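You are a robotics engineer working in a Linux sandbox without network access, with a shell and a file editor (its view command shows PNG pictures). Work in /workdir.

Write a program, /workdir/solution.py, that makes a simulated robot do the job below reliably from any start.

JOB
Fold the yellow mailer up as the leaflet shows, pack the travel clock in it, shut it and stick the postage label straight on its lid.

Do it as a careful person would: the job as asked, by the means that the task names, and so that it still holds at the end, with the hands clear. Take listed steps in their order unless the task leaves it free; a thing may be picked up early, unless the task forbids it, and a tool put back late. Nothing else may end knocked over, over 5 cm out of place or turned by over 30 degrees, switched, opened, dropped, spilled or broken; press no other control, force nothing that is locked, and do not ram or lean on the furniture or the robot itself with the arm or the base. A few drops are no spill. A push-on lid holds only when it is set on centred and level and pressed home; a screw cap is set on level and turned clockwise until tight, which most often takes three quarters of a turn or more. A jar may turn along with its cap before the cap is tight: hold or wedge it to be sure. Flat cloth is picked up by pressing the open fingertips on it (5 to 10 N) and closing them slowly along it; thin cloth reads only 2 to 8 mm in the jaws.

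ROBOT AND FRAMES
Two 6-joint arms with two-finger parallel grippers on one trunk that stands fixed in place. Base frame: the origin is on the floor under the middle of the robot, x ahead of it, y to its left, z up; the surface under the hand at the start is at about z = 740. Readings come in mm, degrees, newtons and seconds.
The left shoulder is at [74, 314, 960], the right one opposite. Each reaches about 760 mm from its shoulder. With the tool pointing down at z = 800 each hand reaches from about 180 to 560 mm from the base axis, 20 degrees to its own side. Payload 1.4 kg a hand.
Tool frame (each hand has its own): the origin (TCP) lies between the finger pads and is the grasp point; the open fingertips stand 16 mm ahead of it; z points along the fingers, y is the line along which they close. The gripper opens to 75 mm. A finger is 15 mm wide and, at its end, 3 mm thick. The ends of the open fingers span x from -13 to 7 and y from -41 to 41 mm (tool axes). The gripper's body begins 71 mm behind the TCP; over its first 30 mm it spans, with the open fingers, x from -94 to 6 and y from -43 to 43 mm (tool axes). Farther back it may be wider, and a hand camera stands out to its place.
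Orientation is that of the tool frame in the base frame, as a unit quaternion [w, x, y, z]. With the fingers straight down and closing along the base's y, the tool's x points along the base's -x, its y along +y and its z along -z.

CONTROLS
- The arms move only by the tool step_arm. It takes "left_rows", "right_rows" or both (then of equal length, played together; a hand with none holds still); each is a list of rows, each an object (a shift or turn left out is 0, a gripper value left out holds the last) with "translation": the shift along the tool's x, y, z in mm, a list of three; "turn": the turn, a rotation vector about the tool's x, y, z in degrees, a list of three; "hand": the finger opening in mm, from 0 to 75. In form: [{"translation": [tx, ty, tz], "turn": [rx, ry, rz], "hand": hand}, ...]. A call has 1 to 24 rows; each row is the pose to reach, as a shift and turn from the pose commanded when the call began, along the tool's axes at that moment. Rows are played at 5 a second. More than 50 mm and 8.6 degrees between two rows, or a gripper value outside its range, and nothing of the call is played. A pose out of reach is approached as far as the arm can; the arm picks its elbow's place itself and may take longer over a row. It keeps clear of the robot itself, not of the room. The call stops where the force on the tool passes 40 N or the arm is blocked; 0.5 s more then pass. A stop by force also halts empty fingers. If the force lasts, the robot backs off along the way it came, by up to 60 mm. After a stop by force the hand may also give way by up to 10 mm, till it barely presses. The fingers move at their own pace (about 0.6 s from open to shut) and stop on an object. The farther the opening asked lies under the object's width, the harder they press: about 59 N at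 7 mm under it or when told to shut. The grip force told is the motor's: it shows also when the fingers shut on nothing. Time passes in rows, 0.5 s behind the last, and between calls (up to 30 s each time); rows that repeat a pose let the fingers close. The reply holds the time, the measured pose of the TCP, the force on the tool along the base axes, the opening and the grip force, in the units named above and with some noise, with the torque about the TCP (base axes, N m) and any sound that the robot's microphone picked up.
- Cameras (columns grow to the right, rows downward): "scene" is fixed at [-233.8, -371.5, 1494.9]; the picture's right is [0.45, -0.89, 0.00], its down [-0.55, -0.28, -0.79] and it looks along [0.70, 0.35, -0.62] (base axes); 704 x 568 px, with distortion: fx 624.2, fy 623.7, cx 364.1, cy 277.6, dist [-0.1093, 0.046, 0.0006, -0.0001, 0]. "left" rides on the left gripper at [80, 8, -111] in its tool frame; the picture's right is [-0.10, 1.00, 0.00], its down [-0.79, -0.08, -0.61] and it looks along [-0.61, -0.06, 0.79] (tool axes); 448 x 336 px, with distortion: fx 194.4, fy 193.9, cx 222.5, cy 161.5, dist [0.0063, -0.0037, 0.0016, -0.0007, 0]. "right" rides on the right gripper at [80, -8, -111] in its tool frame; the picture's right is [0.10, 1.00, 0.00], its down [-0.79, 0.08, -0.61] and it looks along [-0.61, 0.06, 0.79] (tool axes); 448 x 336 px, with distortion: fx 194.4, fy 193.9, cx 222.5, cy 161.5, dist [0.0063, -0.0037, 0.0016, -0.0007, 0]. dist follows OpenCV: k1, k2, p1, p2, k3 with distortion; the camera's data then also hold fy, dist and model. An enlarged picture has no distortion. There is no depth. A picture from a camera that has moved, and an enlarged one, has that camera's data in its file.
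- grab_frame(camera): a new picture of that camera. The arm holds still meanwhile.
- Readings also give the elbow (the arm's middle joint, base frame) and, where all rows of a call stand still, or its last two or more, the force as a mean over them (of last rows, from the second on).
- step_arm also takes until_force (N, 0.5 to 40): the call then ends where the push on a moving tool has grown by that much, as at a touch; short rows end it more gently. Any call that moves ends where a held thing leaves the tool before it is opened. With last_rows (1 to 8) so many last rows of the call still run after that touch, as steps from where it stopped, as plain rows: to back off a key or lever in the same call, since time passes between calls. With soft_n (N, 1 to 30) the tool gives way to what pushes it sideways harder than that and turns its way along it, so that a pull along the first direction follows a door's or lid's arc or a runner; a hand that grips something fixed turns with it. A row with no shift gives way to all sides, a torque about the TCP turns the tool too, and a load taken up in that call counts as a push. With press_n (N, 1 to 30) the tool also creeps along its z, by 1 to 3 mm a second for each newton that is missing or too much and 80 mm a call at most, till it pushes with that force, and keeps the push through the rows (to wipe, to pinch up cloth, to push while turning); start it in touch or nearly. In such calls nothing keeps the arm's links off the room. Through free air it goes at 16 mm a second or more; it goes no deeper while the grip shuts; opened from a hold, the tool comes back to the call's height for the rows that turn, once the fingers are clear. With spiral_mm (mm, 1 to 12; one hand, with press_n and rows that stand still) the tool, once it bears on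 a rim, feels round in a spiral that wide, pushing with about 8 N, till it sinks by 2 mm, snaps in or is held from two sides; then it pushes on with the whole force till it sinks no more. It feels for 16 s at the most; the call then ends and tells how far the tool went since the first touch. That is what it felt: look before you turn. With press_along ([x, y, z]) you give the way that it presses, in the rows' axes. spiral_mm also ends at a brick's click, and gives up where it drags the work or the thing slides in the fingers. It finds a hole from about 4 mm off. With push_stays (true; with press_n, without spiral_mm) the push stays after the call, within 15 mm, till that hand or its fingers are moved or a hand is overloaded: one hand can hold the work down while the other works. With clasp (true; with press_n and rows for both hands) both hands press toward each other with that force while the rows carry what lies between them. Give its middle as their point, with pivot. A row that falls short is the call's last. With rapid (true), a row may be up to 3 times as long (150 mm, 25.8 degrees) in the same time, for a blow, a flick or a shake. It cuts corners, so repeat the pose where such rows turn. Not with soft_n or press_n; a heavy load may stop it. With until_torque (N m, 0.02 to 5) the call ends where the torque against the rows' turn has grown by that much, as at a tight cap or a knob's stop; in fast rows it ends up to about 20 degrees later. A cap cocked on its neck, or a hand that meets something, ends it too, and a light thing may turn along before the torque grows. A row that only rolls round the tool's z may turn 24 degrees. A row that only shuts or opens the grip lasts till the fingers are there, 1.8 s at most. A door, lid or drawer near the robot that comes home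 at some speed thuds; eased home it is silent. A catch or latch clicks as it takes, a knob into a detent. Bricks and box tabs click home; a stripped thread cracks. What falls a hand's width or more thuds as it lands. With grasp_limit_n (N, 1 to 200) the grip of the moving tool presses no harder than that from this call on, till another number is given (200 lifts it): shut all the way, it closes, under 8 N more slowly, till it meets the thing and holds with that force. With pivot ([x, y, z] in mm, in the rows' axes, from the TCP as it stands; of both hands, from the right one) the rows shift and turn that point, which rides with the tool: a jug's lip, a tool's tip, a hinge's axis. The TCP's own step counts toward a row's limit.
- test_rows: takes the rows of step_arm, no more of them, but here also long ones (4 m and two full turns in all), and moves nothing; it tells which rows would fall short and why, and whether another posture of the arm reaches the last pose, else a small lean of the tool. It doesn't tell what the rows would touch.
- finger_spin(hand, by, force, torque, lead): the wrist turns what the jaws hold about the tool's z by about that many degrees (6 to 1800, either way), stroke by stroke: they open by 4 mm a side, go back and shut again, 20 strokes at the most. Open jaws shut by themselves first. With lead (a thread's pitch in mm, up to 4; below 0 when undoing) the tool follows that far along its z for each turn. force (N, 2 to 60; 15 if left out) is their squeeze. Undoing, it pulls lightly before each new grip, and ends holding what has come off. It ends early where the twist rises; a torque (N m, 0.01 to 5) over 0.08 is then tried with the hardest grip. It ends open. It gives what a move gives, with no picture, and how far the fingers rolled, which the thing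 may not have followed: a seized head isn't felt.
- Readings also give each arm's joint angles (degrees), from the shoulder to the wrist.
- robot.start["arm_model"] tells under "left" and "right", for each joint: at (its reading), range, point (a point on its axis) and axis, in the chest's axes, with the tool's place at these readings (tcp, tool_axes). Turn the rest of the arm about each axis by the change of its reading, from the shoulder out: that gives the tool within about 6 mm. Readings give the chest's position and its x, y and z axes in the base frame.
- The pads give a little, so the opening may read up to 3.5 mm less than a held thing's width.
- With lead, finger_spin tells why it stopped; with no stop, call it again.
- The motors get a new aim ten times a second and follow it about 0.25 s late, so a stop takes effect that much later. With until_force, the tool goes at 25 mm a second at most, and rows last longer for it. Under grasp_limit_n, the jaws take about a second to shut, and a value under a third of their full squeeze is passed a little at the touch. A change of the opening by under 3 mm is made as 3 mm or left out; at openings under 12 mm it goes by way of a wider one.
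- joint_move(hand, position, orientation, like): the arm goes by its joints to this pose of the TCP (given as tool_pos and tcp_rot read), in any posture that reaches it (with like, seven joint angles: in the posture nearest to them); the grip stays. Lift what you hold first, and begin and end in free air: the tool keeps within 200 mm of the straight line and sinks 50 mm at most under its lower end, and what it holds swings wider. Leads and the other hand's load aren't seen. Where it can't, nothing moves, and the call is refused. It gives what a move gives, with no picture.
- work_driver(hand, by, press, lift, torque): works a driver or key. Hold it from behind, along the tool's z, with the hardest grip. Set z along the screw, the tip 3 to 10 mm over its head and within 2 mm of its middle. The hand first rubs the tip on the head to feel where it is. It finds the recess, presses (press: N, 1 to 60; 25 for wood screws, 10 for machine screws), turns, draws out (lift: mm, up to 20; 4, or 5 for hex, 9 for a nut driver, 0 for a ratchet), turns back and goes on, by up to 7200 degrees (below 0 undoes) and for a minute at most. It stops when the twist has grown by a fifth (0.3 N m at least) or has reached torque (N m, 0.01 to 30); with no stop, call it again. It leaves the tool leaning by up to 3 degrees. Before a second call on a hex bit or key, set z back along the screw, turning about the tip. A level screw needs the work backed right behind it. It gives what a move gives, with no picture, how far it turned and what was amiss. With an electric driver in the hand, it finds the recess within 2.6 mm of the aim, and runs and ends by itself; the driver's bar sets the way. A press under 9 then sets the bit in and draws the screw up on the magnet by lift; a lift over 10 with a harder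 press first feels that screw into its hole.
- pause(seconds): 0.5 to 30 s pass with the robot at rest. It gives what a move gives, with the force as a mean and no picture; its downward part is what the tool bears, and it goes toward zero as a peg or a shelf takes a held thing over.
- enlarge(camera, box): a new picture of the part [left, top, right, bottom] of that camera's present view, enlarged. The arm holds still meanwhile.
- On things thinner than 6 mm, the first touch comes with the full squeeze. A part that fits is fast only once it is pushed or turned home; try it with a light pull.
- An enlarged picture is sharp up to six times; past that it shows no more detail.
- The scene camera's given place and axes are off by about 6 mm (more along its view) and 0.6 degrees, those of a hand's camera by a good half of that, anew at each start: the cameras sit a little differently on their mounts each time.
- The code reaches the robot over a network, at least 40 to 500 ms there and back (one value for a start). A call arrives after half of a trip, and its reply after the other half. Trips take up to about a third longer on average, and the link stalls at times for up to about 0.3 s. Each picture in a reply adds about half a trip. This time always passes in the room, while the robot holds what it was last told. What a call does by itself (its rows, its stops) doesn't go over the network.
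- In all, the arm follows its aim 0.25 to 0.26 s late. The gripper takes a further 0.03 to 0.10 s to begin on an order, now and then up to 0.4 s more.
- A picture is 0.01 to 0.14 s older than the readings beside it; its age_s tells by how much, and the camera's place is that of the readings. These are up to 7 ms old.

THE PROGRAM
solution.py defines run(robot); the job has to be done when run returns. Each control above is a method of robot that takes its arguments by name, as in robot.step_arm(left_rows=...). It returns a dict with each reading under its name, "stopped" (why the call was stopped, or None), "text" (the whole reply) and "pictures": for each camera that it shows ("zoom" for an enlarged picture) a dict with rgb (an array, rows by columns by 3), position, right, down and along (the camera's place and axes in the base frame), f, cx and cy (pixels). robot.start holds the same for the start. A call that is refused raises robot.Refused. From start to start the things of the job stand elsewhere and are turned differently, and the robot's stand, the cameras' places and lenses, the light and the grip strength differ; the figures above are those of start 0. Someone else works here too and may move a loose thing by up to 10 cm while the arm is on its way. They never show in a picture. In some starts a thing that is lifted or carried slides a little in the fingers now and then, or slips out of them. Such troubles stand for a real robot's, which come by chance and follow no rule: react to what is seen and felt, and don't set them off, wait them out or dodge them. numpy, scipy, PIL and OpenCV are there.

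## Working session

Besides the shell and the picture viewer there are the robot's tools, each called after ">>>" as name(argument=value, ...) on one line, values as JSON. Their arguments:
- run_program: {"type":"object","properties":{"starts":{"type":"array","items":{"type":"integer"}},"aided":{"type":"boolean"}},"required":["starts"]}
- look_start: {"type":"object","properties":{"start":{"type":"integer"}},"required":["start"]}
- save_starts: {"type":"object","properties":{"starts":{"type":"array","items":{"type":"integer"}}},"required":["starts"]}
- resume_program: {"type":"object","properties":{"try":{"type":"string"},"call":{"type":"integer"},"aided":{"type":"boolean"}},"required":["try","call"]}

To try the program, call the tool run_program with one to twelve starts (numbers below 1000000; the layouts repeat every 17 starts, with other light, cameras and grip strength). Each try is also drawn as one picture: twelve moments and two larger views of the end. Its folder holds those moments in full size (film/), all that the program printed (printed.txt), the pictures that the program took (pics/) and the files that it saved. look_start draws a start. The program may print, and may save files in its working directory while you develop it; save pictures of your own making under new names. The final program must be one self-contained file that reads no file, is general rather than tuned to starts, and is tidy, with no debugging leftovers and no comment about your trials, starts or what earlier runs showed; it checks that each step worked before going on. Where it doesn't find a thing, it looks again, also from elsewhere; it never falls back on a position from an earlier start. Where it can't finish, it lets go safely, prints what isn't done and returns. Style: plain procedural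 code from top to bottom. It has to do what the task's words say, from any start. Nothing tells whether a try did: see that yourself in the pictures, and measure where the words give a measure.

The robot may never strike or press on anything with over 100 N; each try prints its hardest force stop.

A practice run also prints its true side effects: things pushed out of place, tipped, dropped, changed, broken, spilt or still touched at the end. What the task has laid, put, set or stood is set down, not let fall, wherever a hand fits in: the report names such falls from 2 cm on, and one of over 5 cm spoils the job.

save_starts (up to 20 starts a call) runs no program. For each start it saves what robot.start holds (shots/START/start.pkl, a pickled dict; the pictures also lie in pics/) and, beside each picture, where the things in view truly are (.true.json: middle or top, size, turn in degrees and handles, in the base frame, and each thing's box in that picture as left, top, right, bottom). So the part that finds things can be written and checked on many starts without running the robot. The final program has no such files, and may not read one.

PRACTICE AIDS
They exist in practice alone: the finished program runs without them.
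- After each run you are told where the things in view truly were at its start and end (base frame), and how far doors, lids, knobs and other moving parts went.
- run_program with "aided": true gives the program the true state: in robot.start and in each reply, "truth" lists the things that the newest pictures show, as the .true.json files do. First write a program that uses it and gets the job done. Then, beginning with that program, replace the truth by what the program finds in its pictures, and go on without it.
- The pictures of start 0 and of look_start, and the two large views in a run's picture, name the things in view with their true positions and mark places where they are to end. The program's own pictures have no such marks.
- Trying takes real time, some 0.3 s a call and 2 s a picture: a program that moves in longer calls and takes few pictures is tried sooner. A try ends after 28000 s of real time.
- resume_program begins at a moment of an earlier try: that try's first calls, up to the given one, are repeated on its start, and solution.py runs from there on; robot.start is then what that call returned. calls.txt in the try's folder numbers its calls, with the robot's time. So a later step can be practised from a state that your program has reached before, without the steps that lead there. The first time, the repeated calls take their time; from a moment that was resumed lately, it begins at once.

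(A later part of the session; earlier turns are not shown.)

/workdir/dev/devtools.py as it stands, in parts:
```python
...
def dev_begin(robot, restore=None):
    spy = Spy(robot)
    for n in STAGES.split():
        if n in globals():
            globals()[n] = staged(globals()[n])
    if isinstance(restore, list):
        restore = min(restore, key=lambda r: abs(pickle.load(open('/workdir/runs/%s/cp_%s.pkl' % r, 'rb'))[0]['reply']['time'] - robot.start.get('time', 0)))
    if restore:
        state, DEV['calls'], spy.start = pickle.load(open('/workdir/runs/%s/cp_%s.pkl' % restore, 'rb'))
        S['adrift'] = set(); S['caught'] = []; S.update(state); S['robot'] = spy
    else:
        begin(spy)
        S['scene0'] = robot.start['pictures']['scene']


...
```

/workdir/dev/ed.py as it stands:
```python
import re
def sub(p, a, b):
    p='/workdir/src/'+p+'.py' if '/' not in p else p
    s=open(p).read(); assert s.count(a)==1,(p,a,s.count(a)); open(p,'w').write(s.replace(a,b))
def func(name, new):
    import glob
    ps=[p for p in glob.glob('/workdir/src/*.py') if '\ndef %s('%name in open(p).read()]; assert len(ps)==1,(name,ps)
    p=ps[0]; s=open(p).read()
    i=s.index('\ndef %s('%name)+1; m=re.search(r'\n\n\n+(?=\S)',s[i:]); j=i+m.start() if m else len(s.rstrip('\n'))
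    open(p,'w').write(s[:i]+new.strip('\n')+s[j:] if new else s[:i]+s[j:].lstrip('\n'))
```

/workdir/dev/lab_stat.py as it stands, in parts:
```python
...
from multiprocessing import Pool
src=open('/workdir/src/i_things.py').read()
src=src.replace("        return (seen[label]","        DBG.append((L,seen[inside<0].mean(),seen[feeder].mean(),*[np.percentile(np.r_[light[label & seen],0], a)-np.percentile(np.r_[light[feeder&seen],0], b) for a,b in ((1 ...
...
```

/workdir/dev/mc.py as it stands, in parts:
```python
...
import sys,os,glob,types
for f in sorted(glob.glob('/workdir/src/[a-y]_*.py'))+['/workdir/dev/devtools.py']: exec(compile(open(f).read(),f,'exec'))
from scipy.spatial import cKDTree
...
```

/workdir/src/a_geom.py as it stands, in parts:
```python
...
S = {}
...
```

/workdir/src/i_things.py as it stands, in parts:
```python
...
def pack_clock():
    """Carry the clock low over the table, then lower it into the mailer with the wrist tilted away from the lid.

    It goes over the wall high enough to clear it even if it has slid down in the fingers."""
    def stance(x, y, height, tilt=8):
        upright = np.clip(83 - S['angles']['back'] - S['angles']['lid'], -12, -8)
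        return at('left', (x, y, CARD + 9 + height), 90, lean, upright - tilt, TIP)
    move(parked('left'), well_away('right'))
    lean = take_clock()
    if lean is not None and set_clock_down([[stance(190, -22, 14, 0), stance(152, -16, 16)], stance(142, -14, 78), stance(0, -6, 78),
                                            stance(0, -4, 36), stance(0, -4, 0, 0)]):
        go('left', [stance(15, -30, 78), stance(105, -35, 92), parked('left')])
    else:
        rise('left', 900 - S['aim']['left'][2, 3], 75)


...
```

```bash
cd /workdir && python3 - <<'E'
import sys; sys.path.insert(0,'dev')
from ed import *
sub('i_things',"np.clip(83 - S['angles']['back'] - S['angles']['lid'], -12, -8)","np.clip(80 - S['angles']['back'] - S['angles']['lid'], -13, -10)")
sub('i_things',"def stance(x, y, height, tilt=8)","def stance(x, y, height, tilt=6)")
sub('i_things',"stance(0, -4, 36), stance(0, -4, 0, 0)","stance(0, -3, 36), stance(0, -3, 0, 0)")
s=open('dev/devtools.py').read()
s=s.replace("S.update(state); S['robot'] = spy","S.update(state); S['robot'] = spy\n        for m in S['model'].values():\n            m['low'][2] = 32")
open('dev/devtools.py','w').write(s)
E
YY=200 ./dry t | grep -E "slab|hands|short|table|Error|seconds|pack" | sed 's/perform:37 attempt:28 //; s/![lr]:[a-zA-Z]*=-\?[0-9]*//g'; echo; for y in 0 50; do YY=$y ./dry t | grep -E "slab|hands|short|table|Error|seconds|pack"| sed 's/perform:37 attempt:28 //'; done; ./seg 103 214 284 345 135
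```

```text
raise_walls:94 raise_wing:162 !rshort=-3
raise_walls:94 raise_wing:163 hold_down:46 !rshort=-9
raise_walls:94 raise_wing:163 hold_down:47 !rshort=-7
raise_walls:94 raise_wing:166 let_up:52 !rshort=-9
raise_walls:94 perform:38 inspect:9 attempt:28 !rshort=-4
raise_walls:96 set_back_wall:221 !lshort=-7 !rshort=-11 !rboard=34
raise_walls:96 set_back_wall:222 hold_down:46 !lshort=-5
raise_walls:96 set_back_wall:222 hold_down:47 !lshort=-5
raise_walls:96 set_back_wall:223 !rshort=-12 !rboard=40
raise_walls:96 set_back_wall:224 !rshort=-10 
raise_walls:96 set_back_wall:228 let_up:52 !lshort=-5
close_sides:129 turn_ears_in:109 fold_ears:288 twist_wing:207  !lshort=-17
close_sides:129 turn_ears_in:109 fold_ears:288 twist_wing:208 !lshort=-13
close_sides:129 turn_ears_in:109 fold_ears:291 fold_ear:278 !lshort=-2
close_sides:129 turn_ears_in:109 fold_ears:291 fold_ear:276 !rshort=-3
close_sides:131 close_side:120 lock_side_wall:379 seat_tab:31 seat_tab:358  !lslab=13
close_sides:131 close_side:120 lock_side_wall:383 seat_tab:31 seat_tab:358  !lslab=13
close_sides:131 close_side:120 lock_side_wall:379 seat_tab:31 seat_tab:358  !rshort=-2
close_sides:131 close_side:120 lock_side_wall:379 seat_tab:31 seat_tab:358 !rshort=-9 
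close_sides:131 close_side:120 lock_side_wall:379 seat_tab:31 seat_tab:359 !rshort=-5 
pack:137 pack_clock:196 set_clock_down:168 !lwristT=6
pack:137 pack_clock:196 set_clock_down:168 !lwristT=6
pack:137 pack_clock:196 set_clock_down:175 !lwristT=6
shut:147 lower_lid:122 fork_tuck:92 !rshort=-4
seconds 724.2

raise_walls:95 break_creases:189 !lboard=28 !lshort=-3
seconds 709.6
raise_walls:95 break_creases:189 !lboard=28 !lshort=-3
close_sides:129 turn_ears_in:109 fold_ears:288 twist_wing:207 !l:lw=-4 !lshort=-2
pack:137 pack_clock:196 set_clock_down:168 !lwristT=8
pack:137 pack_clock:196 set_clock_down:168 !lwristT=8
pack:137 pack_clock:196 set_clock_down:175 !lwristT=8
seconds 709.8
#284 R(50 -18 -4) e(5 -6 -7) f(1 0 -19) o24.1 |
#285 L(-200 -1 39) e(-2 -1 0) f(0 1 -1) o14.6 |
#286 L(-92 -1 94) e(0 -1 -1) f(1 -1 1) o14.3 | lo=90 lt=5 li=4 lbe=90
#287 L(-105 -1 88) e(3 -1 -1) f(0 -1 0) o55.8 | lo=92 lt=8 li=8 lfe=98 lbe=96
#288 L(-71 9 27) e(2 9 5) f(-2 -1 -1) o44.9 | F=73 lo=95 lt=47 li=73 lfe=106 lbe=106
== roll_side_wall left 288 
#289 R(44 -10 69) e(-1 2 4) f(-1 0 -1) o24.1 | lfe=104
#290 R(97 -23 29) e(-1 0 2) f(0 1 -1) o38.1 | li=76 lfe=101 lbe=102
#291 R(97 -24 29) e(0 0 2) f(0 1 -1) o2.0 M 388 192 742 y-90 t0 | lo=92 lfe=98 lbe=99 rfe=70
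#292 L(-74 8 26) e(-1 8 4) f(-1 -1 -1) o44.9 R(85 -17 21) e(-2 -1 2) f(0 0 -1) o2.0 M 386 193 742 y-90 t0 | lo=86 lt=50 lfe=89 lbe=88 r
#293 R(85 -16 21) e(-2 -1 2) f(0 0 -1) o22.1 M 386 193 741 y-90 t0 |
#294 R(90 -31 68) e(-2 2 2) f(0 0 0) o22.1 | F=80
#295 R(98 22 33) e(-1 3 2) f(-1 0 -1) o29.9 M 386 194 741 y-90 t0 |
#296 R(97 23 33) e(-3 3 2) f(0 0 0) o2.0 M 386 195 742 y-90 t0 | rbe=69
#297 R(85 11 22) e(-2 1 3) f(0 0 -1) o2.0 M 386 194 741 y-90 t0 | lo=82 rbe=86
#298 R(86 11 21) e(-2 2 2) f(0 0 0) o22.1 | rbe=84
#299 R(113 -18 57) e(-1 1 2) f(0 0 0) o22.1 | B=83
#300 R(162 -18 137) e(-3 2 2) f(0 0 0) o22.1 | L=1
#301 L(-86 0 9) e(-2 0 -2) f(0 -1 1) o8.2 M 378 190 743 y-90 t1 | lo=91 lt=56 li=123
#302 | lbe=90
== pinch_side_wall left 302 
#303 R(96 -18 27) e(-1 2 3) f(0 0 -1) o38.1 |
#304 R(98 -19 26) e(1 2 3) f(0 0 -1) o2.0 M 378 191 743 y-90 t1 | rfe=75 rbe=81
#305 R(86 -15 24) e(-1 1 5) f(0 0 -1) o2.0 M 379 191 743 y-90 t1 | lt=60 li=120 rfe=89 rbe=96 rw=-1
#306 R(86 -15 24) e(-1 1 5) f(0 0 -1) o21.8 | rfe=85 rbe=108
#307 R(91 -34 68) e(-2 -1 1) f(0 0 -1) o22.1 | rbe=84
#308 R(95 16 27) e(-4 1 3) f(0 0 -1) o29.9 |
#309 R(97 17 26) e(-2 2 2) f(0 0 0) o2.0 M 379 192 743 y-90 t1 | rbe=69
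#310 R(87 11 24) e(-1 2 5) f(0 1 -1) o2.0 M 378 192 742 y-90 t0 | rbe=86
#311 R(85 12 23) e(-3 2 4) f(0 1 -1) o22.1 | rbe=84
#312 R(111 -19 57) e(-2 0 1) f(0 0 0) o22.1 |
#313 R(161 -19 138) e(-4 1 3) f(0 0 -1) o22.1 | F=83
#314 L(-88 -2 8) e(-4 -2 -3) f(0 -1 -6) o8.5 M 377 192 742 y-90 t0 |
#315 L(-89 -6 6) e(-2 -3 -5) f(-3 -2 -13) o9.9 M 377 191 741 y-90 t0 | lt=63 li=117
#316 L(-87 -8 6) e(2 -5 -6) f(-4 -1 -14) o14.3 M 376 187 741 y-89 t0 | lt=75 li=105
#317 L(-86 -7 5) e(5 -4 -7) f(-3 -1 -13) o20.1 M 377 184 742 y-89 t0 | lt=78 li=102
#318 L(-85 -12 6) e(-1 -9 -5) f(0 -1 -4) o8.8 M 365 189 743 y-91 t1 | lt=74 li=106
== seat_tab left 318 
#319 R(99 -23 19) e(2 -3 -4) f(0 0 1) o38.1 M 365 189 742 y-91 t1 |
#320 R(102 -23 20) e(5 -3 -3) f(0 0 1) o3.4 M 365 188 742 y-91 t1 | rbe=66
#321 L(-84 -12 6) e(0 -9 -5) f(0 0 -1) o8.8 R(111 -33 5) e(24 -17 -14) f(0 0 0) o0.0 M 366 188 742 y-90 t0 | lw=2 STOP row 5 (right han
#322 L(-84 -11 6) e(0 1 0) f(0 0 0) o30.6 M 366 188 741 y-90 t0 | lt=64 li=102
#323 R(111 -33 5) e(-1 0 0) f(0 0 0) o0.0 M 366 190 741 y-90 t0 | lt=61
#324 L(-83 -25 42) e(1 -1 -1) f(-1 0 1) o30.6 M 361 194 744 y-88 t2 | lo=84 lt=50 li=84
#325 R(108 -40 45) e(0 0 2) f(0 0 0) o0.0 M 361 192 742 y-88 t0 | li=81 lbe=88
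#326 L(-84 -23 174) e(0 1 2) f(1 0 -1) o30.3 M 358 185 741 y-87 t0 | F=80 B=81 li=71
#327 R(108 -40 173) e(0 0 1) f(0 0 0) o0.0 | lo=54 lt=43 lfe=86 lbe=80
#330 L(-126 -82 226) e(1 2 -1) f(0 0 1) o75.1 R(105 -39 172) e(-2 1 0) f(0 0 0) o0.0 |
#331 R(415 -82 233) e(-1 3 6) f(0 1 -4) o74.8 |
#332 L(-114 -45 126) e(-1 -2 -1) f(0 0 0) o75.1 R(110 -43 128) e(-3 0 2) f(0 0 0) o74.8 |
 fit 0.92 s0.002 d(6 -29 3.1) F=82/80 B=81/81 lo=51/54 lt=34/43 li=82/71 lfe=82/86 rbe=68/68
== inspect 334 
#335 L(-221 -21 150) e(-1 -1 0) f(0 0 0) o75.1 R(103 -20 128) e(-3 0 2) f(0 0 0) o74.8 |
#336 R(42 -55 86) e(-3 1 1) f(0 0 0) o29.9 |
#337 R(45 -59 33) e(0 -2 -2) f(0 0 1) o2.4 M 356 186 742 y-86 t0 | F=83
#338 R(39 -28 34) e(0 0 -1) f(0 0 0) o2.4 M 387 192 742 y-90 t1 |
#339 L(-215 -63 150) e(-1 -1 0) f(0 0 0) o75.1 R(69 -60 78) e(0 1 0) f(0 0 0) o30.3 M 387 192 741 y-90 t0 | F=80
== slide_box 339 
#340 L(-115 -45 126) e(-2 -1 0) f(0 0 0) o75.1 R(110 -43 130) e(-3 1 3) f(0 0 -1) o75.1 |
 fit 0.97 s0.000 d(-2 0 -0.0) lt=34/43 li=83/71 rw=-5/-2
== inspect 342 
#343 L(-160 -24 109) e(0 1 -1) f(0 -1 1) o75.1 R(112 -43 130) e(-3 0 3) f(0 0 -1) o75.1 |
#344 R(43 -13 13) e(-2 -1 2) f(-1 0 -1) o24.1 |
#345 R(47 -19 -4) e(2 -7 -7) f(1 0 -18) o24.1 |
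```

```bash
cd /workdir && ./fin >/dev/null; cp solution.py final_v3.py; rm -rf src_bak9; cp -r src src_bak9; ./mk f
```

```text
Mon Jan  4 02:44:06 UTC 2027
```

>>> run_program(starts=[310,316,306,308,309,313,315,317], aided=true)

```text
start 310: the program ran to its end; ended at 1255 s after 528 calls; force stops 0; side effects: none; picture: runs/104_start310/film.png
truly, at the start (base frame, mm): yellow mailer middle [437.0, 10.0, 741.0], turned -120.0 degrees; travel clock middle [442.0, 261.0, 752.0], turned 127.0 degrees; yellow mailer inside top [440.0, 8.0, 743.0], turned -120.0 degrees; postage label middle [559.0, -329.0, 815.0], turned -101.0 degrees; letter box door of flat 8 middle [342.0, -646.0, 1007.0], turned to 0.0 degrees (shut 0.0, open 88.0); letter flap of flat 8 middle [342.0, -646.0, 1040.0], turned to -0.0 degrees (shut 0.0, open 80.0); letter box door of flat 6 middle [342.0, -646.0, 1132.0], turned to 0.0 degrees (shut 0.0, open 88.0); letter box lock of flat 7 middle [512.0, -660.0, 990.0], turned to 0.0 degrees (shut 0.0, open 90.0); yellow mailer front wall middle [372.0, 48.0, 741.0], turned to 0.0 degrees (shut 90.0, open 0.0); yellow mailer left front ear middle [426.0, 140.0, 741.0], turned to -0.0 degrees (shut 90.0, open 0.0); yellow mailer right front ear middle [319.0, -46.0, 741.0], turned to -0.0 degrees (shut 90.0, open 0.0); letter box lock of flat 5 middle [512.0, -660.0, 1115.0], turned to 0.0 degrees (shut 0.0, open 90.0); yellow mailer left outer wall middle [493.0, 108.0, 741.0], turned to -0.0 degrees (shut 90.0, open 0.0); yellow mailer left wall top middle [506.0, 132.0, 741.0], turned to -0.0 degrees (shut 90.0, open 0.0); yellow mailer right outer wall middle [381.0, -87.0, 741.0], turned to -0.0 degrees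 (shut 90.0, open 0.0); yellow mailer left inner wall middle [519.0, 155.0, 741.0], turned to 0.0 degrees (shut 90.0, open 0.0)
truly, at the end (base frame, mm): yellow mailer middle [387.0, 7.0, 741.0], turned -89.0 degrees; yellow mailer inside top [391.0, 7.0, 743.0], turned -89.0 degrees; postage label middle [388.0, -13.0, 790.0], turned -90.0 degrees; yellow mailer right wall top middle [389.0, -78.0, 789.0], turned to 94.6 degrees (shut 90.0, open 0.0); yellow mailer right outer wall middle [389.0, -82.0, 766.0], turned to 89.4 degrees (shut 90.0, open 0.0); yellow mailer right lid wing middle [389.0, -71.0, 770.0], turned to 88.6 degrees (shut 90.0, open 0.0); yellow mailer right inner wall middle [389.0, -75.0, 766.0], turned to 84.5 degrees (shut 90.0, open 0.0); yellow mailer right back ear middle [418.0, -78.0, 764.0], turned to 89.4 degrees (shut 90.0, open 0.0); yellow mailer left wall top middle [386.0, 92.0, 789.0], turned to 93.2 degrees (shut 90.0, open 0.0); yellow mailer lid middle [388.0, 7.0, 787.0], turned to 91.5 degrees (shut 90.0, open 0.0); yellow mailer front wall middle [336.0, 6.0, 765.0], turned to 89.4 degrees (shut 90.0, open 0.0); yellow mailer tuck flap middle [339.0, 6.0, 764.0], turned to 88.0 degrees (shut 90.0, open 0.0); yellow mailer left outer wall middle [386.0, 95.0, 766.0], turned to 89.4 degrees (shut 90.0, open 0.0); yellow mailer left inner wall middle [386.0, 88.0, 766.0], turned to 86.0 degrees (shut 90.0, open 0.0); yellow mailer left lid wing middle [386.0, 84.0, 770.0], turned to 88.6 degrees (shut 90.0, open 0.0); yellow mailer back wall middle [438.0, 8.0, 766.0], turned to 91.2 degrees (shut 90.0, open 0.0)
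truly, parts that move: letter box door of flat 8 turns from 0 (shut) to 88 (open) degrees: 0 at the start, 0 to 0 on the way, 0 at the end; letter flap of flat 8 turns from 0 (shut) to 80 (open) degrees: -0 at the start, -0 to -0 on the way, -0 at the end; letter box door of flat 6 turns from 0 (shut) to 88 (open) degrees: 0 at the start, 0 to 0 on the way, 0 at the end; letter box lock of flat 7 turns from 0 (shut) to 90 (open) degrees: 0 at the start, 0 to 0 on the way, 0 at the end; yellow mailer front wall turns from 90 (shut) to 0 (open) degrees: 0 at the start, 0 to 135 on the way, 89.4 at the end; yellow mailer left front ear turns from 90 (shut) to 0 (open) degrees: -0 at the start, -1.4 to 145.7 on the way, 89.4 at the end; yellow mailer right front ear turns from 90 (shut) to 0 (open) degrees: -0 at the start, -1.4 to 143.9 on the way, 89.4 at the end; letter box lock of flat 5 turns from 0 (shut) to 90 (open) degrees: 0 at the start, 0 to 0 on the way, 0 at the end
The mailer is folded, packed, shut and labelled.

start 316: the program ran to its end; ended at 1171 s after 551 calls; force stops 0; side effects: none; picture: runs/104_start316/film.png
truly, at the start (base frame, mm): yellow mailer middle [270.0, 215.0, 741.0], turned -96.0 degrees; travel clock middle [319.0, 456.0, 752.0], turned 26.0 degrees; yellow mailer inside top [274.0, 215.0, 743.0], turned -96.0 degrees; postage label middle [411.0, -120.0, 815.0], turned -87.0 degrees; yellow mailer right inner wall middle [252.0, 50.0, 741.0], turned to 0.0 degrees (shut 90.0, open 0.0); yellow mailer right wall top middle [255.0, 76.0, 741.0], turned to 0.0 degrees (shut 90.0, open 0.0); yellow mailer right outer wall middle [258.0, 103.0, 741.0], turned to -0.0 degrees (shut 90.0, open 0.0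); yellow mailer left inner wall middle [288.0, 381.0, 741.0], turned to 0.0 degrees (shut 90.0, open 0.0); yellow mailer right back ear middle [332.0, 101.0, 741.0], turned to 0.0 degrees (shut 90.0, open 0.0); yellow mailer left wall top middle [285.0, 354.0, 741.0], turned to -0.0 degrees (shut 90.0, open 0.0); yellow mailer left outer wall middle [282.0, 327.0, 741.0], turned to -0.0 degrees (shut 90.0, open 0.0); yellow mailer left front ear middle [208.0, 329.0, 741.0], turned to -0.0 degrees (shut 90.0, open 0.0); yellow mailer right front ear middle [185.0, 117.0, 741.0], turned to -0.0 degrees (shut 90.0, open 0.0); yellow mailer left back ear middle [355.0, 314.0, 741.0], turned to 0.0 degrees (shut 90.0, open 0.0); label feeder middle [452.0, -118.0, 777.0], turned -87.0 degrees; yellow mailer right lid wing middle [410.0, 106.0, 741.0], turned to 0.0 degrees (shut 90.0, open 0.0)
truly, at the end (base frame, mm): yellow mailer middle [382.0, 86.0, 741.0], turned -88.0 degrees; yellow mailer inside top [386.0, 86.0, 743.0], turned -88.0 degrees; postage label middle [385.0, 69.0, 790.0], turned -88.0 degrees; yellow mailer left wall top middle [379.0, 172.0, 790.0], turned to 88.3 degrees (shut 90.0, open 0.0); letter box door of flat 8 middle [192.0, -446.0, 1007.0], turned to 0.0 degrees (shut 0.0, open 88.0); letter flap of flat 8 middle [192.0, -446.0, 1040.0], turned to -0.0 degrees (shut 0.0, open 80.0); yellow mailer left outer wall middle [379.0, 175.0, 766.0], turned to 89.4 degrees (shut 90.0, open 0.0); letter box door of flat 7 middle [462.0, -446.0, 1007.0], turned to 0.0 degrees (shut 0.0, open 88.0); yellow mailer left lid wing middle [380.0, 164.0, 770.0], turned to 88.6 degrees (shut 90.0, open 0.0); yellow mailer left inner wall middle [380.0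, 168.0, 766.0], turned to 90.8 degrees (shut 90.0, open 0.0); label feeder middle [452.0, -118.0, 777.0], turned -87.0 degrees; letter flap of flat 7 middle [462.0, -446.0, 1040.0], turned to -0.0 degrees (shut 0.0, open 80.0); letter box door of flat 6 middle [192.0, -446.0, 1132.0], turned to 0.0 degrees (shut 0.0, open 88.0); yellow mailer right wall top middle [385.0, 1.0, 789.0], turned to 94.9 degrees (shut 90.0, open 0.0); letter box door of flat 5 middle [462.0, -446.0, 1132.0], turned to 0.0 degrees (shut 0.0, open 88.0); yellow mailer lid middle [383.0, 86.0, 787.0], turned to 91.4 degrees (shut 90.0, open 0.0)
truly, parts that move: yellow mailer right inner wall turns from 90 (shut) to 0 (open) degrees: 0 at the start, 0 to 96.2 on the way, 84.3 at the end; yellow mailer right wall top turns from 90 (shut) to 0 (open) degrees: 0 at the start, 0 to 98.6 on the way, 94.9 at the end; yellow mailer right outer wall turns from 90 (shut) to 0 (open) degrees: -0 at the start, -0 to 90.7 on the way, 89.4 at the end; yellow mailer left inner wall turns from 90 (shut) to 0 (open) degrees: 0 at the start, 0 to 121.4 on the way, 90.8 at the end; yellow mailer right back ear turns from 90 (shut) to 0 (open) degrees: 0 at the start, -6.8 to 137.3 on the way, 89.4 at the end; yellow mailer left wall top turns from 90 (shut) to 0 (open) degrees: -0 at the start, -0.1 to 89.4 on the way, 88.3 at the end; yellow mailer left outer wall turns from 90 (shut) to 0 (open) degrees: -0 at the start, -0 to 94 on the way, 89.4 at the end; yellow mailer left front ear turns from 90 (shut) to 0 (open) degrees: -0 at the start, -1.2 to 149.3 on the way, 89.4 at the end
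The mailer is folded, packed, shut and labelled.

start 306: the program ran to its end; ended at 1125 s after 500 calls; force stops 0; side effects: none; picture: runs/104_start306/film.png
truly, at the start (base frame, mm): yellow mailer middle [297.0, 98.0, 741.0], turned -72.0 degrees; travel clock middle [406.0, 403.0, 752.0], turned -163.0 degrees; yellow mailer inside top [300.0, 99.0, 743.0], turned -72.0 degrees; postage label middle [423.0, -301.0, 815.0], turned -68.0 degrees; letter box door of flat 8 middle [242.0, -546.0, 1007.0], turned to 0.0 degrees (shut 0.0, open 88.0); letter flap of flat 8 middle [242.0, -546.0, 1040.0], turned to -0.0 degrees (shut 0.0, open 80.0); letter box lock of flat 7 middle [412.0, -560.0, 990.0], turned to 0.0 degrees (shut 0.0, open 90.0); letter box door of flat 6 middle [242.0, -546.0, 1132.0], turned to 0.0 degrees (shut 0.0, open 88.0); letter box door of flat 7 middle [512.0, -546.0, 1007.0], turned to 0.0 degrees (shut 0.0, open 88.0); letter flap of flat 7 middle [512.0, -546.0, 1040.0], turned to -0.0 degrees (shut 0.0, open 80.0); label feeder middle [461.0, -285.0, 777.0], turned -68.0 degrees; yellow mailer left inner wall middle [246.0, 256.0, 741.0], turned to 0.0 degrees (shut 90.0, open 0.0); yellow mailer left wall top middle [254.0, 231.0, 741.0], turned to -0.0 degrees (shut 90.0, open 0.0); yellow mailer left outer wall middle [262.0, 205.0, 741.0], turned to -0.0 degrees (shut 90.0, open 0.0); yellow mailer left back ear middle [335.0, 222.0, 741.0], turned to 0.0 degrees (shut 90.0, open 0.0); yellow mailer right inner wall middle [347.0, -61.0, 741.0], turned to 0.0 degrees (shut 90.0, open 0.0)
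truly, at the end (base frame, mm): yellow mailer middle [380.0, 52.0, 741.0], turned -89.0 degrees; yellow mailer inside top [384.0, 52.0, 743.0], turned -89.0 degrees; postage label middle [382.0, 33.0, 789.0], turned -89.0 degrees; label feeder middle [461.0, -285.0, 777.0], turned -68.0 degrees; yellow mailer left wall top middle [379.0, 138.0, 789.0], turned to 93.1 degrees (shut 90.0, open 0.0); yellow mailer right wall top middle [381.0, -33.0, 789.0], turned to 93.2 degrees (shut 90.0, open 0.0); yellow mailer left outer wall middle [379.0, 141.0, 766.0], turned to 89.4 degrees (shut 90.0, open 0.0); yellow mailer left lid wing middle [379.0, 130.0, 770.0], turned to 88.6 degrees (shut 90.0, open 0.0); yellow mailer left inner wall middle [379.0, 134.0, 766.0], turned to 86.0 degrees (shut 90.0, open 0.0); yellow mailer right outer wall middle [381.0, -36.0, 766.0], turned to 89.4 degrees (shut 90.0, open 0.0); yellow mailer right lid wing middle [381.0, -25.0, 770.0], turned to 88.6 degrees (shut 90.0, open 0.0); yellow mailer right inner wall middle [381.0, -29.0, 766.0], turned to 85.9 degrees (shut 90.0, open 0.0); yellow mailer right back ear middle [410.0, -32.0, 764.0], turned to 89.4 degrees (shut 90.0, open 0.0); letter box door of flat 8 middle [242.0, -546.0, 1007.0], turned to 0.0 degrees (shut 0.0, open 88.0); letter flap of flat 8 middle [242.0, -546.0, 1040.0], turned to -0.0 degrees (shut 0.0, open 80.0); yellow mailer lid middle [380.0, 52.0, 787.0], turned to 91.5 degrees (shut 90.0, open 0.0)
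truly, parts that move: letter box door of flat 8 turns from 0 (shut) to 88 (open) degrees: 0 at the start, 0 to 0 on the way, 0 at the end; letter flap of flat 8 turns from 0 (shut) to 80 (open) degrees: -0 at the start, -0 to -0 on the way, -0 at the end; letter box lock of flat 7 turns from 0 (shut) to 90 (open) degrees: 0 at the start, 0 to 0 on the way, 0 at the end; letter box door of flat 6 turns from 0 (shut) to 88 (open) degrees: 0 at the start, 0 to 0 on the way, 0 at the end; letter box door of flat 7 turns from 0 (shut) to 88 (open) degrees: 0 at the start, 0 to 0 on the way, 0 at the end; letter flap of flat 7 turns from 0 (shut) to 80 (open) degrees: -0 at the start, -0 to -0 on the way, -0 at the end; yellow mailer left inner wall turns from 90 (shut) to 0 (open) degrees: 0 at the start, 0 to 121 on the way, 86 at the end; yellow mailer left wall top turns from 90 (shut) to 0 (open) degrees: -0 at the start, -0.1 to 94.4 on the way, 93.1 at the end
The mailer is folded, packed, shut and labelled.

start 308: the program ran to its end; ended at 1139 s after 510 calls; force stops 0; side effects: none; picture: runs/104_start308/film.png
truly, at the start (base frame, mm): yellow mailer middle [453.0, -25.0, 741.0], turned -84.0 degrees; travel clock middle [529.0, 404.0, 752.0], turned -66.0 degrees; yellow mailer inside top [457.0, -25.0, 743.0], turned -84.0 degrees; postage label middle [553.0, -321.0, 815.0], turned -61.0 degrees; yellow mailer right front ear middle [392.0, -140.0, 741.0], turned to -0.0 degrees (shut 90.0, open 0.0); yellow mailer front wall middle [379.0, -34.0, 741.0], turned to 0.0 degrees (shut 90.0, open 0.0); yellow mailer right outer wall middle [466.0, -137.0, 741.0], turned to -0.0 degrees (shut 90.0, open 0.0); yellow mailer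 right wall top middle [469.0, -164.0, 741.0], turned to 0.0 degrees (shut 90.0, open 0.0); yellow mailer left front ear middle [368.0, 73.0, 741.0], turned to -0.0 degrees (shut 90.0, open 0.0); yellow mailer right inner wall middle [472.0, -191.0, 741.0], turned to 0.0 degrees (shut 90.0, open 0.0); yellow mailer left inner wall middle [435.0, 140.0, 741.0], turned to 0.0 degrees (shut 90.0, open 0.0); yellow mailer left wall top middle [438.0, 114.0, 741.0], turned to -0.0 degrees (shut 90.0, open 0.0); yellow mailer left outer wall middle [441.0, 87.0, 741.0], turned to -0.0 degrees (shut 90.0, open 0.0); yellow mailer right back ear middle [539.0, -123.0, 741.0], turned to 0.0 degrees (shut 90.0, open 0.0); yellow mailer back wall middle [529.0, -17.0, 741.0], turned to -0.0 degrees (shut 90.0, open 0.0); yellow mailer left back ear middle [515.0, 89.0, 741.0], turned to 0.0 degrees (shut 90.0, open 0.0)
truly, at the end (base frame, mm): yellow mailer middle [382.0, 42.0, 741.0], turned -88.0 degrees; yellow mailer inside top [386.0, 43.0, 743.0], turned -88.0 degrees; postage label middle [383.0, 22.0, 789.0], turned -88.0 degrees; yellow mailer right wall top middle [384.0, -43.0, 789.0], turned to 94.1 degrees (shut 90.0, open 0.0); yellow mailer left wall top middle [379.0, 128.0, 789.0], turned to 91.9 degrees (shut 90.0, open 0.0); yellow mailer right outer wall middle [385.0, -46.0, 766.0], turned to 89.4 degrees (shut 90.0, open 0.0); yellow mailer left outer wall middle [379.0, 131.0, 766.0], turned to 89.4 degrees (shut 90.0, open 0.0); yellow mailer right lid wing middle [384.0, -35.0, 770.0], turned to 88.6 degrees (shut 90.0, open 0.0); yellow mailer right inner wall middle [384.0, -39.0, 766.0], turned to 85.1 degrees (shut 90.0, open 0.0); yellow mailer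 left lid wing middle [379.0, 120.0, 770.0], turned to 88.6 degrees (shut 90.0, open 0.0); yellow mailer left inner wall middle [379.0, 124.0, 766.0], turned to 87.2 degrees (shut 90.0, open 0.0); yellow mailer right back ear middle [413.0, -42.0, 764.0], turned to 89.4 degrees (shut 90.0, open 0.0); letter box door of flat 8 middle [392.0, -546.0, 1007.0], turned to 0.0 degrees (shut 0.0, open 88.0); yellow mailer lid middle [382.0, 43.0, 787.0], turned to 91.4 degrees (shut 90.0, open 0.0); yellow mailer front wall middle [330.0, 41.0, 765.0], turned to 89.3 degrees (shut 90.0, open 0.0); yellow mailer tuck flap middle [333.0, 41.0, 764.0], turned to 88.0 degrees (shut 90.0, open 0.0)
truly, parts that move: yellow mailer right front ear turns from 90 (shut) to 0 (open) degrees: -0 at the start, -2.2 to 139.9 on the way, 89.4 at the end; yellow mailer front wall turns from 90 (shut) to 0 (open) degrees: 0 at the start, 0 to 135.5 on the way, 89.3 at the end; yellow mailer right outer wall turns from 90 (shut) to 0 (open) degrees: -0 at the start, -0 to 90.5 on the way, 89.4 at the end; yellow mailer right wall top turns from 90 (shut) to 0 (open) degrees: 0 at the start, 0 to 98.5 on the way, 94.1 at the end; yellow mailer left front ear turns from 90 (shut) to 0 (open) degrees: -0 at the start, -2.2 to 142.7 on the way, 89.4 at the end; yellow mailer right inner wall turns from 90 (shut) to 0 (open) degrees: 0 at the start, 0 to 109 on the way, 85.1 at the end; yellow mailer left inner wall turns from 90 (shut) to 0 (open) degrees: 0 at the start, 0 to 120.6 on the way, 87.2 at the end; yellow mailer left wall top turns from 90 (shut) to 0 (open) degrees: -0 at the start, -0.1 to 93.3 on the way, 91.9 at the end
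The mailer is folded, packed, shut and labelled.

start 309: the program ran to its end; ended at 1179 s after 510 calls; force stops 0; side effects: none; picture: runs/104_start309/film.png
truly, at the start (base frame, mm): yellow mailer middle [422.0, 139.0, 741.0], turned -104.0 degrees; travel clock middle [386.0, 424.0, 752.0], turned 29.0 degrees; yellow mailer inside top [426.0, 138.0, 743.0], turned -104.0 degrees; postage label middle [471.0, -230.0, 815.0], turned -64.0 degrees; letter box door of flat 8 middle [292.0, -496.0, 1007.0], turned to 0.0 degrees (shut 0.0, open 88.0); letter flap of flat 8 middle [292.0, -496.0, 1040.0], turned to -0.0 degrees (shut 0.0, open 80.0); letter box lock of flat 7 middle [462.0, -510.0, 990.0], turned to 0.0 degrees (shut 0.0, open 90.0); yellow mailer left front ear middle [376.0, 261.0, 741.0], turned to -0.0 degrees (shut 90.0, open 0.0); letter box door of flat 7 middle [562.0, -496.0, 1007.0], turned to 0.0 degrees (shut 0.0, open 88.0); yellow mailer front wall middle [349.0, 158.0, 741.0], turned to 0.0 degrees (shut 90.0, open 0.0); letter flap of flat 7 middle [562.0, -496.0, 1040.0], turned to -0.0 degrees (shut 0.0, open 80.0); yellow mailer left outer wall middle [450.0, 248.0, 741.0], turned to -0.0 degrees (shut 90.0, open 0.0); yellow mailer left wall top middle [456.0, 275.0, 741.0], turned to -0.0 degrees (shut 90.0, open 0.0); yellow mailer left inner wall middle [463.0, 301.0, 741.0], turned to 0.0 degrees (shut 90.0, open 0.0); yellow mailer right front ear middle [324.0, 53.0, 741.0], turned to -0.0 degrees (shut 90.0, open 0.0); label feeder middle [508.0, -212.0, 777.0], turned -64.0 degrees
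truly, at the end (base frame, mm): yellow mailer middle [378.0, 65.0, 741.0], turned -91.0 degrees; yellow mailer inside top [382.0, 65.0, 743.0], turned -91.0 degrees; postage label middle [379.0, 44.0, 789.0], turned -92.0 degrees; yellow mailer left wall top middle [380.0, 150.0, 789.0], turned to 93.2 degrees (shut 90.0, open 0.0); letter box door of flat 8 middle [292.0, -496.0, 1007.0], turned to 0.0 degrees (shut 0.0, open 88.0); letter flap of flat 8 middle [292.0, -496.0, 1040.0], turned to -0.0 degrees (shut 0.0, open 80.0); yellow mailer left outer wall middle [380.0, 154.0, 766.0], turned to 89.4 degrees (shut 90.0, open 0.0); yellow mailer left lid wing middle [380.0, 142.0, 770.0], turned to 88.6 degrees (shut 90.0, open 0.0); yellow mailer left inner wall middle [380.0, 146.0, 766.0], turned to 85.9 degrees (shut 90.0, open 0.0); yellow mailer right wall top middle [376.0, -20.0, 789.0], turned to 94.7 degrees (shut 90.0, open 0.0); label feeder middle [508.0, -212.0, 777.0], turned -64.0 degrees; letter box lock of flat 8 middle [192.0, -510.0, 990.0], turned to 0.0 degrees (shut 0.0, open 90.0); yellow mailer right outer wall middle [376.0, -23.0, 766.0], turned to 89.4 degrees (shut 90.0, open 0.0); letter box door of flat 6 middle [292.0, -496.0, 1132.0], turned to 0.0 degrees (shut 0.0, open 88.0); yellow mailer right lid wing middle [377.0, -12.0, 770.0], turned to 88.6 degrees (shut 90.0, open 0.0); yellow mailer right inner wall middle [376.0, -16.0, 766.0], turned to 84.4 degrees (shut 90.0, open 0.0)
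truly, parts that move: letter box door of flat 8 turns from 0 (shut) to 88 (open) degrees: 0 at the start, 0 to 0 on the way, 0 at the end; letter flap of flat 8 turns from 0 (shut) to 80 (open) degrees: -0 at the start, -0 to -0 on the way, -0 at the end; letter box lock of flat 7 turns from 0 (shut) to 90 (open) degrees: 0 at the start, 0 to 0 on the way, 0 at the end; yellow mailer left front ear turns from 90 (shut) to 0 (open) degrees: -0 at the start, -1.5 to 150.7 on the way, 89.4 at the end; letter box door of flat 7 turns from 0 (shut) to 88 (open) degrees: 0 at the start, 0 to 0 on the way, 0 at the end; yellow mailer front wall turns from 90 (shut) to 0 (open) degrees: 0 at the start, 0 to 135 on the way, 89.3 at the end; letter flap of flat 7 turns from 0 (shut) to 80 (open) degrees: -0 at the start, -0 to -0 on the way, -0 at the end; yellow mailer left outer wall turns from 90 (shut) to 0 (open) degrees: -0 at the start, -0 to 92.6 on the way, 89.4 at the end
The mailer is folded, packed, shut and labelled.

start 313: the program ran to its end; ended at 1203 s after 531 calls; force stops 0; side effects: none; picture: runs/104_start313/film.png
truly, at the start (base frame, mm): yellow mailer middle [334.0, 7.0, 741.0], turned 6.0 degrees; travel clock middle [397.0, 360.0, 752.0], turned 127.0 degrees; yellow mailer inside top [334.0, 11.0, 743.0], turned 6.0 degrees; postage label middle [414.0, -267.0, 815.0], turned -68.0 degrees; yellow mailer front wall middle [342.0, -68.0, 741.0], turned to 0.0 degrees (shut 90.0, open 0.0); yellow mailer right lid wing middle [413.0, 166.0, 741.0], turned to 0.0 degrees (shut 90.0, open 0.0); yellow mailer tuck flap middle [312.0, 226.0, 741.0], turned to 0.0 degrees (shut 90.0, open 0.0); yellow mailer lid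 middle [319.0, 156.0, 741.0], turned to -0.0 degrees (shut 90.0, open 0.0); yellow mailer left front ear middle [235.0, -78.0, 741.0], turned to -0.0 degrees (shut 90.0, open 0.0); yellow mailer right back ear middle [433.0, 92.0, 741.0], turned to 0.0 degrees (shut 90.0, open 0.0); yellow mailer back wall middle [327.0, 82.0, 741.0], turned to -0.0 degrees (shut 90.0, open 0.0); yellow mailer left outer wall middle [222.0, -4.0, 741.0], turned to -0.0 degrees (shut 90.0, open 0.0); yellow mailer right front ear middle [448.0, -56.0, 741.0], turned to -0.0 degrees (shut 90.0, open 0.0); yellow mailer left wall top middle [195.0, -7.0, 741.0], turned to -0.0 degrees (shut 90.0, open 0.0); yellow mailer left lid wing middle [225.0, 147.0, 741.0], turned to 0.0 degrees (shut 90.0, open 0.0); label feeder middle [452.0, -252.0, 777.0], turned -68.0 degrees
truly, at the end (base frame, mm): yellow mailer middle [384.0, 74.0, 741.0], turned -86.0 degrees; yellow mailer inside top [388.0, 74.0, 743.0], turned -86.0 degrees; postage label middle [385.0, 53.0, 790.0], turned -87.0 degrees; label feeder middle [452.0, -252.0, 777.0], turned -68.0 degrees; yellow mailer left wall top middle [378.0, 159.0, 790.0], turned to 87.8 degrees (shut 90.0, open 0.0); yellow mailer left outer wall middle [378.0, 162.0, 766.0], turned to 89.4 degrees (shut 90.0, open 0.0); yellow mailer left lid wing middle [379.0, 151.0, 770.0], turned to 88.6 degrees (shut 90.0, open 0.0); yellow mailer left inner wall middle [378.0, 155.0, 767.0], turned to 91.4 degrees (shut 90.0, open 0.0); yellow mailer right wall top middle [389.0, -11.0, 789.0], turned to 94.8 degrees (shut 90.0, open 0.0); yellow mailer right outer wall middle [390.0, -14.0, 766.0], turned to 89.4 degrees (shut 90.0, open 0.0); yellow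 mailer right lid wing middle [389.0, -3.0, 770.0], turned to 88.6 degrees (shut 90.0, open 0.0); yellow mailer right inner wall middle [389.0, -7.0, 766.0], turned to 84.3 degrees (shut 90.0, open 0.0); yellow mailer lid middle [384.0, 74.0, 787.0], turned to 91.5 degrees (shut 90.0, open 0.0); yellow mailer right back ear middle [418.0, -9.0, 764.0], turned to 89.4 degrees (shut 90.0, open 0.0); letter box door of flat 8 middle [242.0, -546.0, 1007.0], turned to 0.0 degrees (shut 0.0, open 88.0); yellow mailer front wall middle [332.0, 70.0, 765.0], turned to 89.4 degrees (shut 90.0, open 0.0)
truly, parts that move: yellow mailer front wall turns from 90 (shut) to 0 (open) degrees: 0 at the start, 0 to 135.5 on the way, 89.4 at the end; yellow mailer right lid wing turns from 90 (shut) to 0 (open) degrees: 0 at the start, -4.2 to 142.4 on the way, 88.6 at the end; yellow mailer tuck flap turns from 90 (shut) to 0 (open) degrees: 0 at the start, -0.8 to 136.6 on the way, 88 at the end; yellow mailer lid turns from 90 (shut) to 0 (open) degrees: -0 at the start, -8.1 to 91.5 on the way, 91.5 at the end; yellow mailer left front ear turns from 90 (shut) to 0 (open) degrees: -0 at the start, -2.2 to 144.1 on the way, 89.4 at the end; yellow mailer right back ear turns from 90 (shut) to 0 (open) degrees: 0 at the start, -6.8 to 136.2 on the way, 89.4 at the end; yellow mailer back wall turns from 90 (shut) to 0 (open) degrees: -0 at the start, -0 to 91.6 on the way, 91.2 at the end; yellow mailer left outer wall turns from 90 (shut) to 0 (open) degrees: -0 at the start, -0 to 92.6 on the way, 89.4 at the end
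The mailer is folded, packed, shut and labelled.

start 315: the program ran to its end; ended at 1220 s after 519 calls; force stops 0; side effects: none; picture: runs/104_start315/film.png
truly, at the start (base frame, mm): yellow mailer middle [428.0, -49.0, 741.0], turned -89.0 degrees; travel clock middle [496.0, 345.0, 752.0], turned 95.0 degrees; yellow mailer inside top [432.0, -49.0, 743.0], turned -89.0 degrees; postage label middle [583.0, -326.0, 815.0], turned -109.0 degrees; letter box lock of flat 8 middle [292.0, -610.0, 990.0], turned to 0.0 degrees (shut 0.0, open 90.0); letter box lock of flat 6 middle [292.0, -610.0, 1115.0], turned to 0.0 degrees (shut 0.0, open 90.0); letter box door of flat 8 middle [392.0, -596.0, 1007.0], turned to 0.0 degrees (shut 0.0, open 88.0); letter flap of flat 8 middle [392.0, -596.0, 1040.0], turned to -0.0 degrees (shut 0.0, open 80.0); letter box door of flat 6 middle [392.0, -596.0, 1132.0], turned to 0.0 degrees (shut 0.0, open 88.0); letter box lock of flat 7 middle [562.0, -610.0, 990.0], turned to 0.0 degrees (shut 0.0, open 90.0); letter box lock of flat 5 middle [562.0, -610.0, 1115.0], turned to 0.0 degrees (shut 0.0, open 90.0); yellow mailer right inner wall middle [431.0, -215.0, 741.0], turned to 0.0 degrees (shut 90.0, open 0.0); letter box door of flat 7 middle [662.0, -596.0, 1007.0], turned to 0.0 degrees (shut 0.0, open 88.0); letter flap of flat 7 middle [662.0, -596.0, 1040.0], turned to -0.0 degrees (shut 0.0, open 80.0); yellow mailer right front ear middle [356.0, -158.0, 741.0], turned to -0.0 degrees (shut 90.0, open 0.0); yellow mailer left inner wall middle [424.0, 117.0, 741.0], turned to 0.0 degrees (shut 90.0, open 0.0)
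truly, at the end (base frame, mm): yellow mailer middle [397.0, 51.0, 741.0], turned -90.0 degrees; yellow mailer inside top [401.0, 51.0, 743.0], turned -90.0 degrees; postage label middle [398.0, 30.0, 789.0], turned -90.0 degrees; yellow mailer left wall top middle [396.0, 137.0, 790.0], turned to 90.4 degrees (shut 90.0, open 0.0); yellow mailer right wall top middle [397.0, -34.0, 789.0], turned to 93.9 degrees (shut 90.0, open 0.0); yellow mailer left outer wall middle [396.0, 140.0, 766.0], turned to 89.4 degrees (shut 90.0, open 0.0); yellow mailer left lid wing middle [396.0, 129.0, 770.0], turned to 88.6 degrees (shut 90.0, open 0.0); yellow mailer left inner wall middle [396.0, 133.0, 766.0], turned to 88.7 degrees (shut 90.0, open 0.0); yellow mailer right outer wall middle [397.0, -37.0, 766.0], turned to 89.4 degrees (shut 90.0, open 0.0); yellow mailer right lid wing middle [397.0, -26.0, 770.0], turned to 88.6 degrees (shut 90.0, open 0.0); yellow mailer right inner wall middle [397.0, -30.0, 766.0], turned to 85.3 degrees (shut 90.0, open 0.0); yellow mailer right back ear middle [426.0, -33.0, 764.0], turned to 89.4 degrees (shut 90.0, open 0.0); yellow mailer lid middle [397.0, 51.0, 787.0], turned to 91.1 degrees (shut 90.0, open 0.0); yellow mailer front wall middle [345.0, 51.0, 765.0], turned to 89.3 degrees (shut 90.0, open 0.0); yellow mailer tuck flap middle [348.0, 51.0, 765.0], turned to 88.3 degrees (shut 90.0, open 0.0); yellow mailer back wall middle [448.0, 52.0, 766.0], turned to 91.2 degrees (shut 90.0, open 0.0)
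truly, parts that move: letter box lock of flat 8 turns from 0 (shut) to 90 (open) degrees: 0 at the start, 0 to 0 on the way, 0 at the end; letter box lock of flat 6 turns from 0 (shut) to 90 (open) degrees: 0 at the start, 0 to 0 on the way, 0 at the end; letter box door of flat 8 turns from 0 (shut) to 88 (open) degrees: 0 at the start, 0 to 0 on the way, 0 at the end; letter flap of flat 8 turns from 0 (shut) to 80 (open) degrees: -0 at the start, -0 to -0 on the way, -0 at the end; letter box door of flat 6 turns from 0 (shut) to 88 (open) degrees: 0 at the start, 0 to 0 on the way, 0 at the end; letter box lock of flat 7 turns from 0 (shut) to 90 (open) degrees: 0 at the start, 0 to 0 on the way, 0 at the end; letter box lock of flat 5 turns from 0 (shut) to 90 (open) degrees: 0 at the start, 0 to 0 on the way, 0 at the end; yellow mailer right inner wall turns from 90 (shut) to 0 (open) degrees: 0 at the start, 0 to 107.9 on the way, 85.3 at the end
The mailer is folded, packed, shut and labelled.

start 317: the program ran to its end; ended at 1077 s after 511 calls; force stops 0; side effects: none; picture: runs/104_start317/film.png
truly, at the start (base frame, mm): yellow mailer middle [457.0, 163.0, 741.0], turned -62.0 degrees; travel clock middle [508.0, 414.0, 752.0], turned 157.0 degrees; yellow mailer inside top [461.0, 165.0, 743.0], turned -62.0 degrees; postage label middle [538.0, -241.0, 815.0], turned -106.0 degrees; letter box door of flat 8 middle [342.0, -496.0, 1007.0], turned to 0.0 degrees (shut 0.0, open 88.0); letter box lock of flat 8 middle [242.0, -510.0, 990.0], turned to 0.0 degrees (shut 0.0, open 90.0); letter flap of flat 8 middle [342.0, -496.0, 1040.0], turned to -0.0 degrees (shut 0.0, open 80.0); letter box lock of flat 7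 middle [512.0, -510.0, 990.0], turned to 0.0 degrees (shut 0.0, open 90.0); letter box lock of flat 5 middle [512.0, -510.0, 1115.0], turned to 0.0 degrees (shut 0.0, open 90.0); letter box door of flat 7 middle [612.0, -496.0, 1007.0], turned to 0.0 degrees (shut 0.0, open 88.0); letter flap of flat 7 middle [612.0, -496.0, 1040.0], turned to -0.0 degrees (shut 0.0, open 80.0); label feeder middle [577.0, -252.0, 777.0], turned -106.0 degrees; letter box door of flat 5 middle [612.0, -496.0, 1132.0], turned to 0.0 degrees (shut 0.0, open 88.0); yellow mailer left inner wall middle [378.0, 309.0, 741.0], turned to 0.0 degrees (shut 90.0, open 0.0); letter flap of flat 5 middle [612.0, -496.0, 1165.0], turned to -0.0 degrees (shut 0.0, open 80.0); yellow mailer left wall top middle [390.0, 286.0, 741.0], turned to -0.0 degrees (shut 90.0, open 0.0)
truly, at the end (base frame, mm): yellow mailer middle [374.0, 77.0, 741.0], turned -89.0 degrees; yellow mailer inside top [378.0, 77.0, 743.0], turned -89.0 degrees; postage label middle [375.0, 57.0, 789.0], turned -89.0 degrees; yellow mailer left wall top middle [373.0, 162.0, 790.0], turned to 88.9 degrees (shut 90.0, open 0.0); yellow mailer left outer wall middle [373.0, 166.0, 766.0], turned to 89.4 degrees (shut 90.0, open 0.0); yellow mailer left lid wing middle [373.0, 154.0, 770.0], turned to 88.6 degrees (shut 90.0, open 0.0); yellow mailer left inner wall middle [373.0, 158.0, 766.0], turned to 90.2 degrees (shut 90.0, open 0.0); letter box door of flat 8 middle [342.0, -496.0, 1007.0], turned to 0.0 degrees (shut 0.0, open 88.0); letter flap of flat 8 middle [342.0, -496.0, 1040.0], turned to -0.0 degrees (shut 0.0, open 80.0); letter box lock of flat 8 middle [242.0, -510.0, 990.0], turned to 0.0 degrees (shut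 0.0, open 90.0); yellow mailer right wall top middle [376.0, -8.0, 789.0], turned to 93.9 degrees (shut 90.0, open 0.0); letter box door of flat 6 middle [342.0, -496.0, 1132.0], turned to 0.0 degrees (shut 0.0, open 88.0); yellow mailer right outer wall middle [376.0, -11.0, 766.0], turned to 89.4 degrees (shut 90.0, open 0.0); yellow mailer right lid wing middle [376.0, 0.0, 770.0], turned to 88.6 degrees (shut 90.0, open 0.0); yellow mailer right inner wall middle [376.0, -4.0, 766.0], turned to 85.2 degrees (shut 90.0, open 0.0); letter box lock of flat 6 middle [242.0, -510.0, 1115.0], turned to 0.0 degrees (shut 0.0, open 90.0)
truly, parts that move: letter box door of flat 8 turns from 0 (shut) to 88 (open) degrees: 0 at the start, 0 to 0 on the way, 0 at the end; letter box lock of flat 8 turns from 0 (shut) to 90 (open) degrees: 0 at the start, 0 to 0 on the way, 0 at the end; letter flap of flat 8 turns from 0 (shut) to 80 (open) degrees: -0 at the start, -0 to -0 on the way, -0 at the end; letter box lock of flat 7 turns from 0 (shut) to 90 (open) degrees: 0 at the start, 0 to 0 on the way, 0 at the end; letter box lock of flat 5 turns from 0 (shut) to 90 (open) degrees: 0 at the start, 0 to 0 on the way, 0 at the end; letter box door of flat 7 turns from 0 (shut) to 88 (open) degrees: 0 at the start, 0 to 0 on the way, 0 at the end; letter flap of flat 7 turns from 0 (shut) to 80 (open) degrees: -0 at the start, -0 to -0 on the way, -0 at the end; letter box door of flat 5 turns from 0 (shut) to 88 (open) degrees: 0 at the start, 0 to 0 on the way, 0 at the end
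The mailer is folded, packed, shut and labelled.
```

```bash
cd /workdir; ./st 104
```

```text
start306 {'slide_box': 2} ['47/147>50', '42/144>50']
start308 {} ['4/210>50', '14/208>50']
start309 {'slide_box': 3} ['93/152>93', '115/166>115']
start310 {'slide_box': 2, 'take_clock': 2, 'pack_clock': 2} ['-24/28>28', '-19/0>0']
start313 {'slide_box': 2, 'seat_tab left': 3} ['70/104>70', '72/97>72']
start315 {'slide_box': 2} ['-58/133>50', '-9/132>50']
     #213 t464 L(-114 30 19) f(-1 -2 1)  | B=86 lbe=44  the right forearm leant on something, up to 5 N
     #214 t467 L(-59 23 24) f(-1 -1 3)  | B=72 lbe=138  the right forearm leant on something, up to 5 N
start316 {'slide_box': 4, 'fork_tuck': 2, 'lower_lid': 2} ['198/189>193', '223/198>193']
start317 {'slide_box': 2} ['73/219>73', '64/209>64']
```

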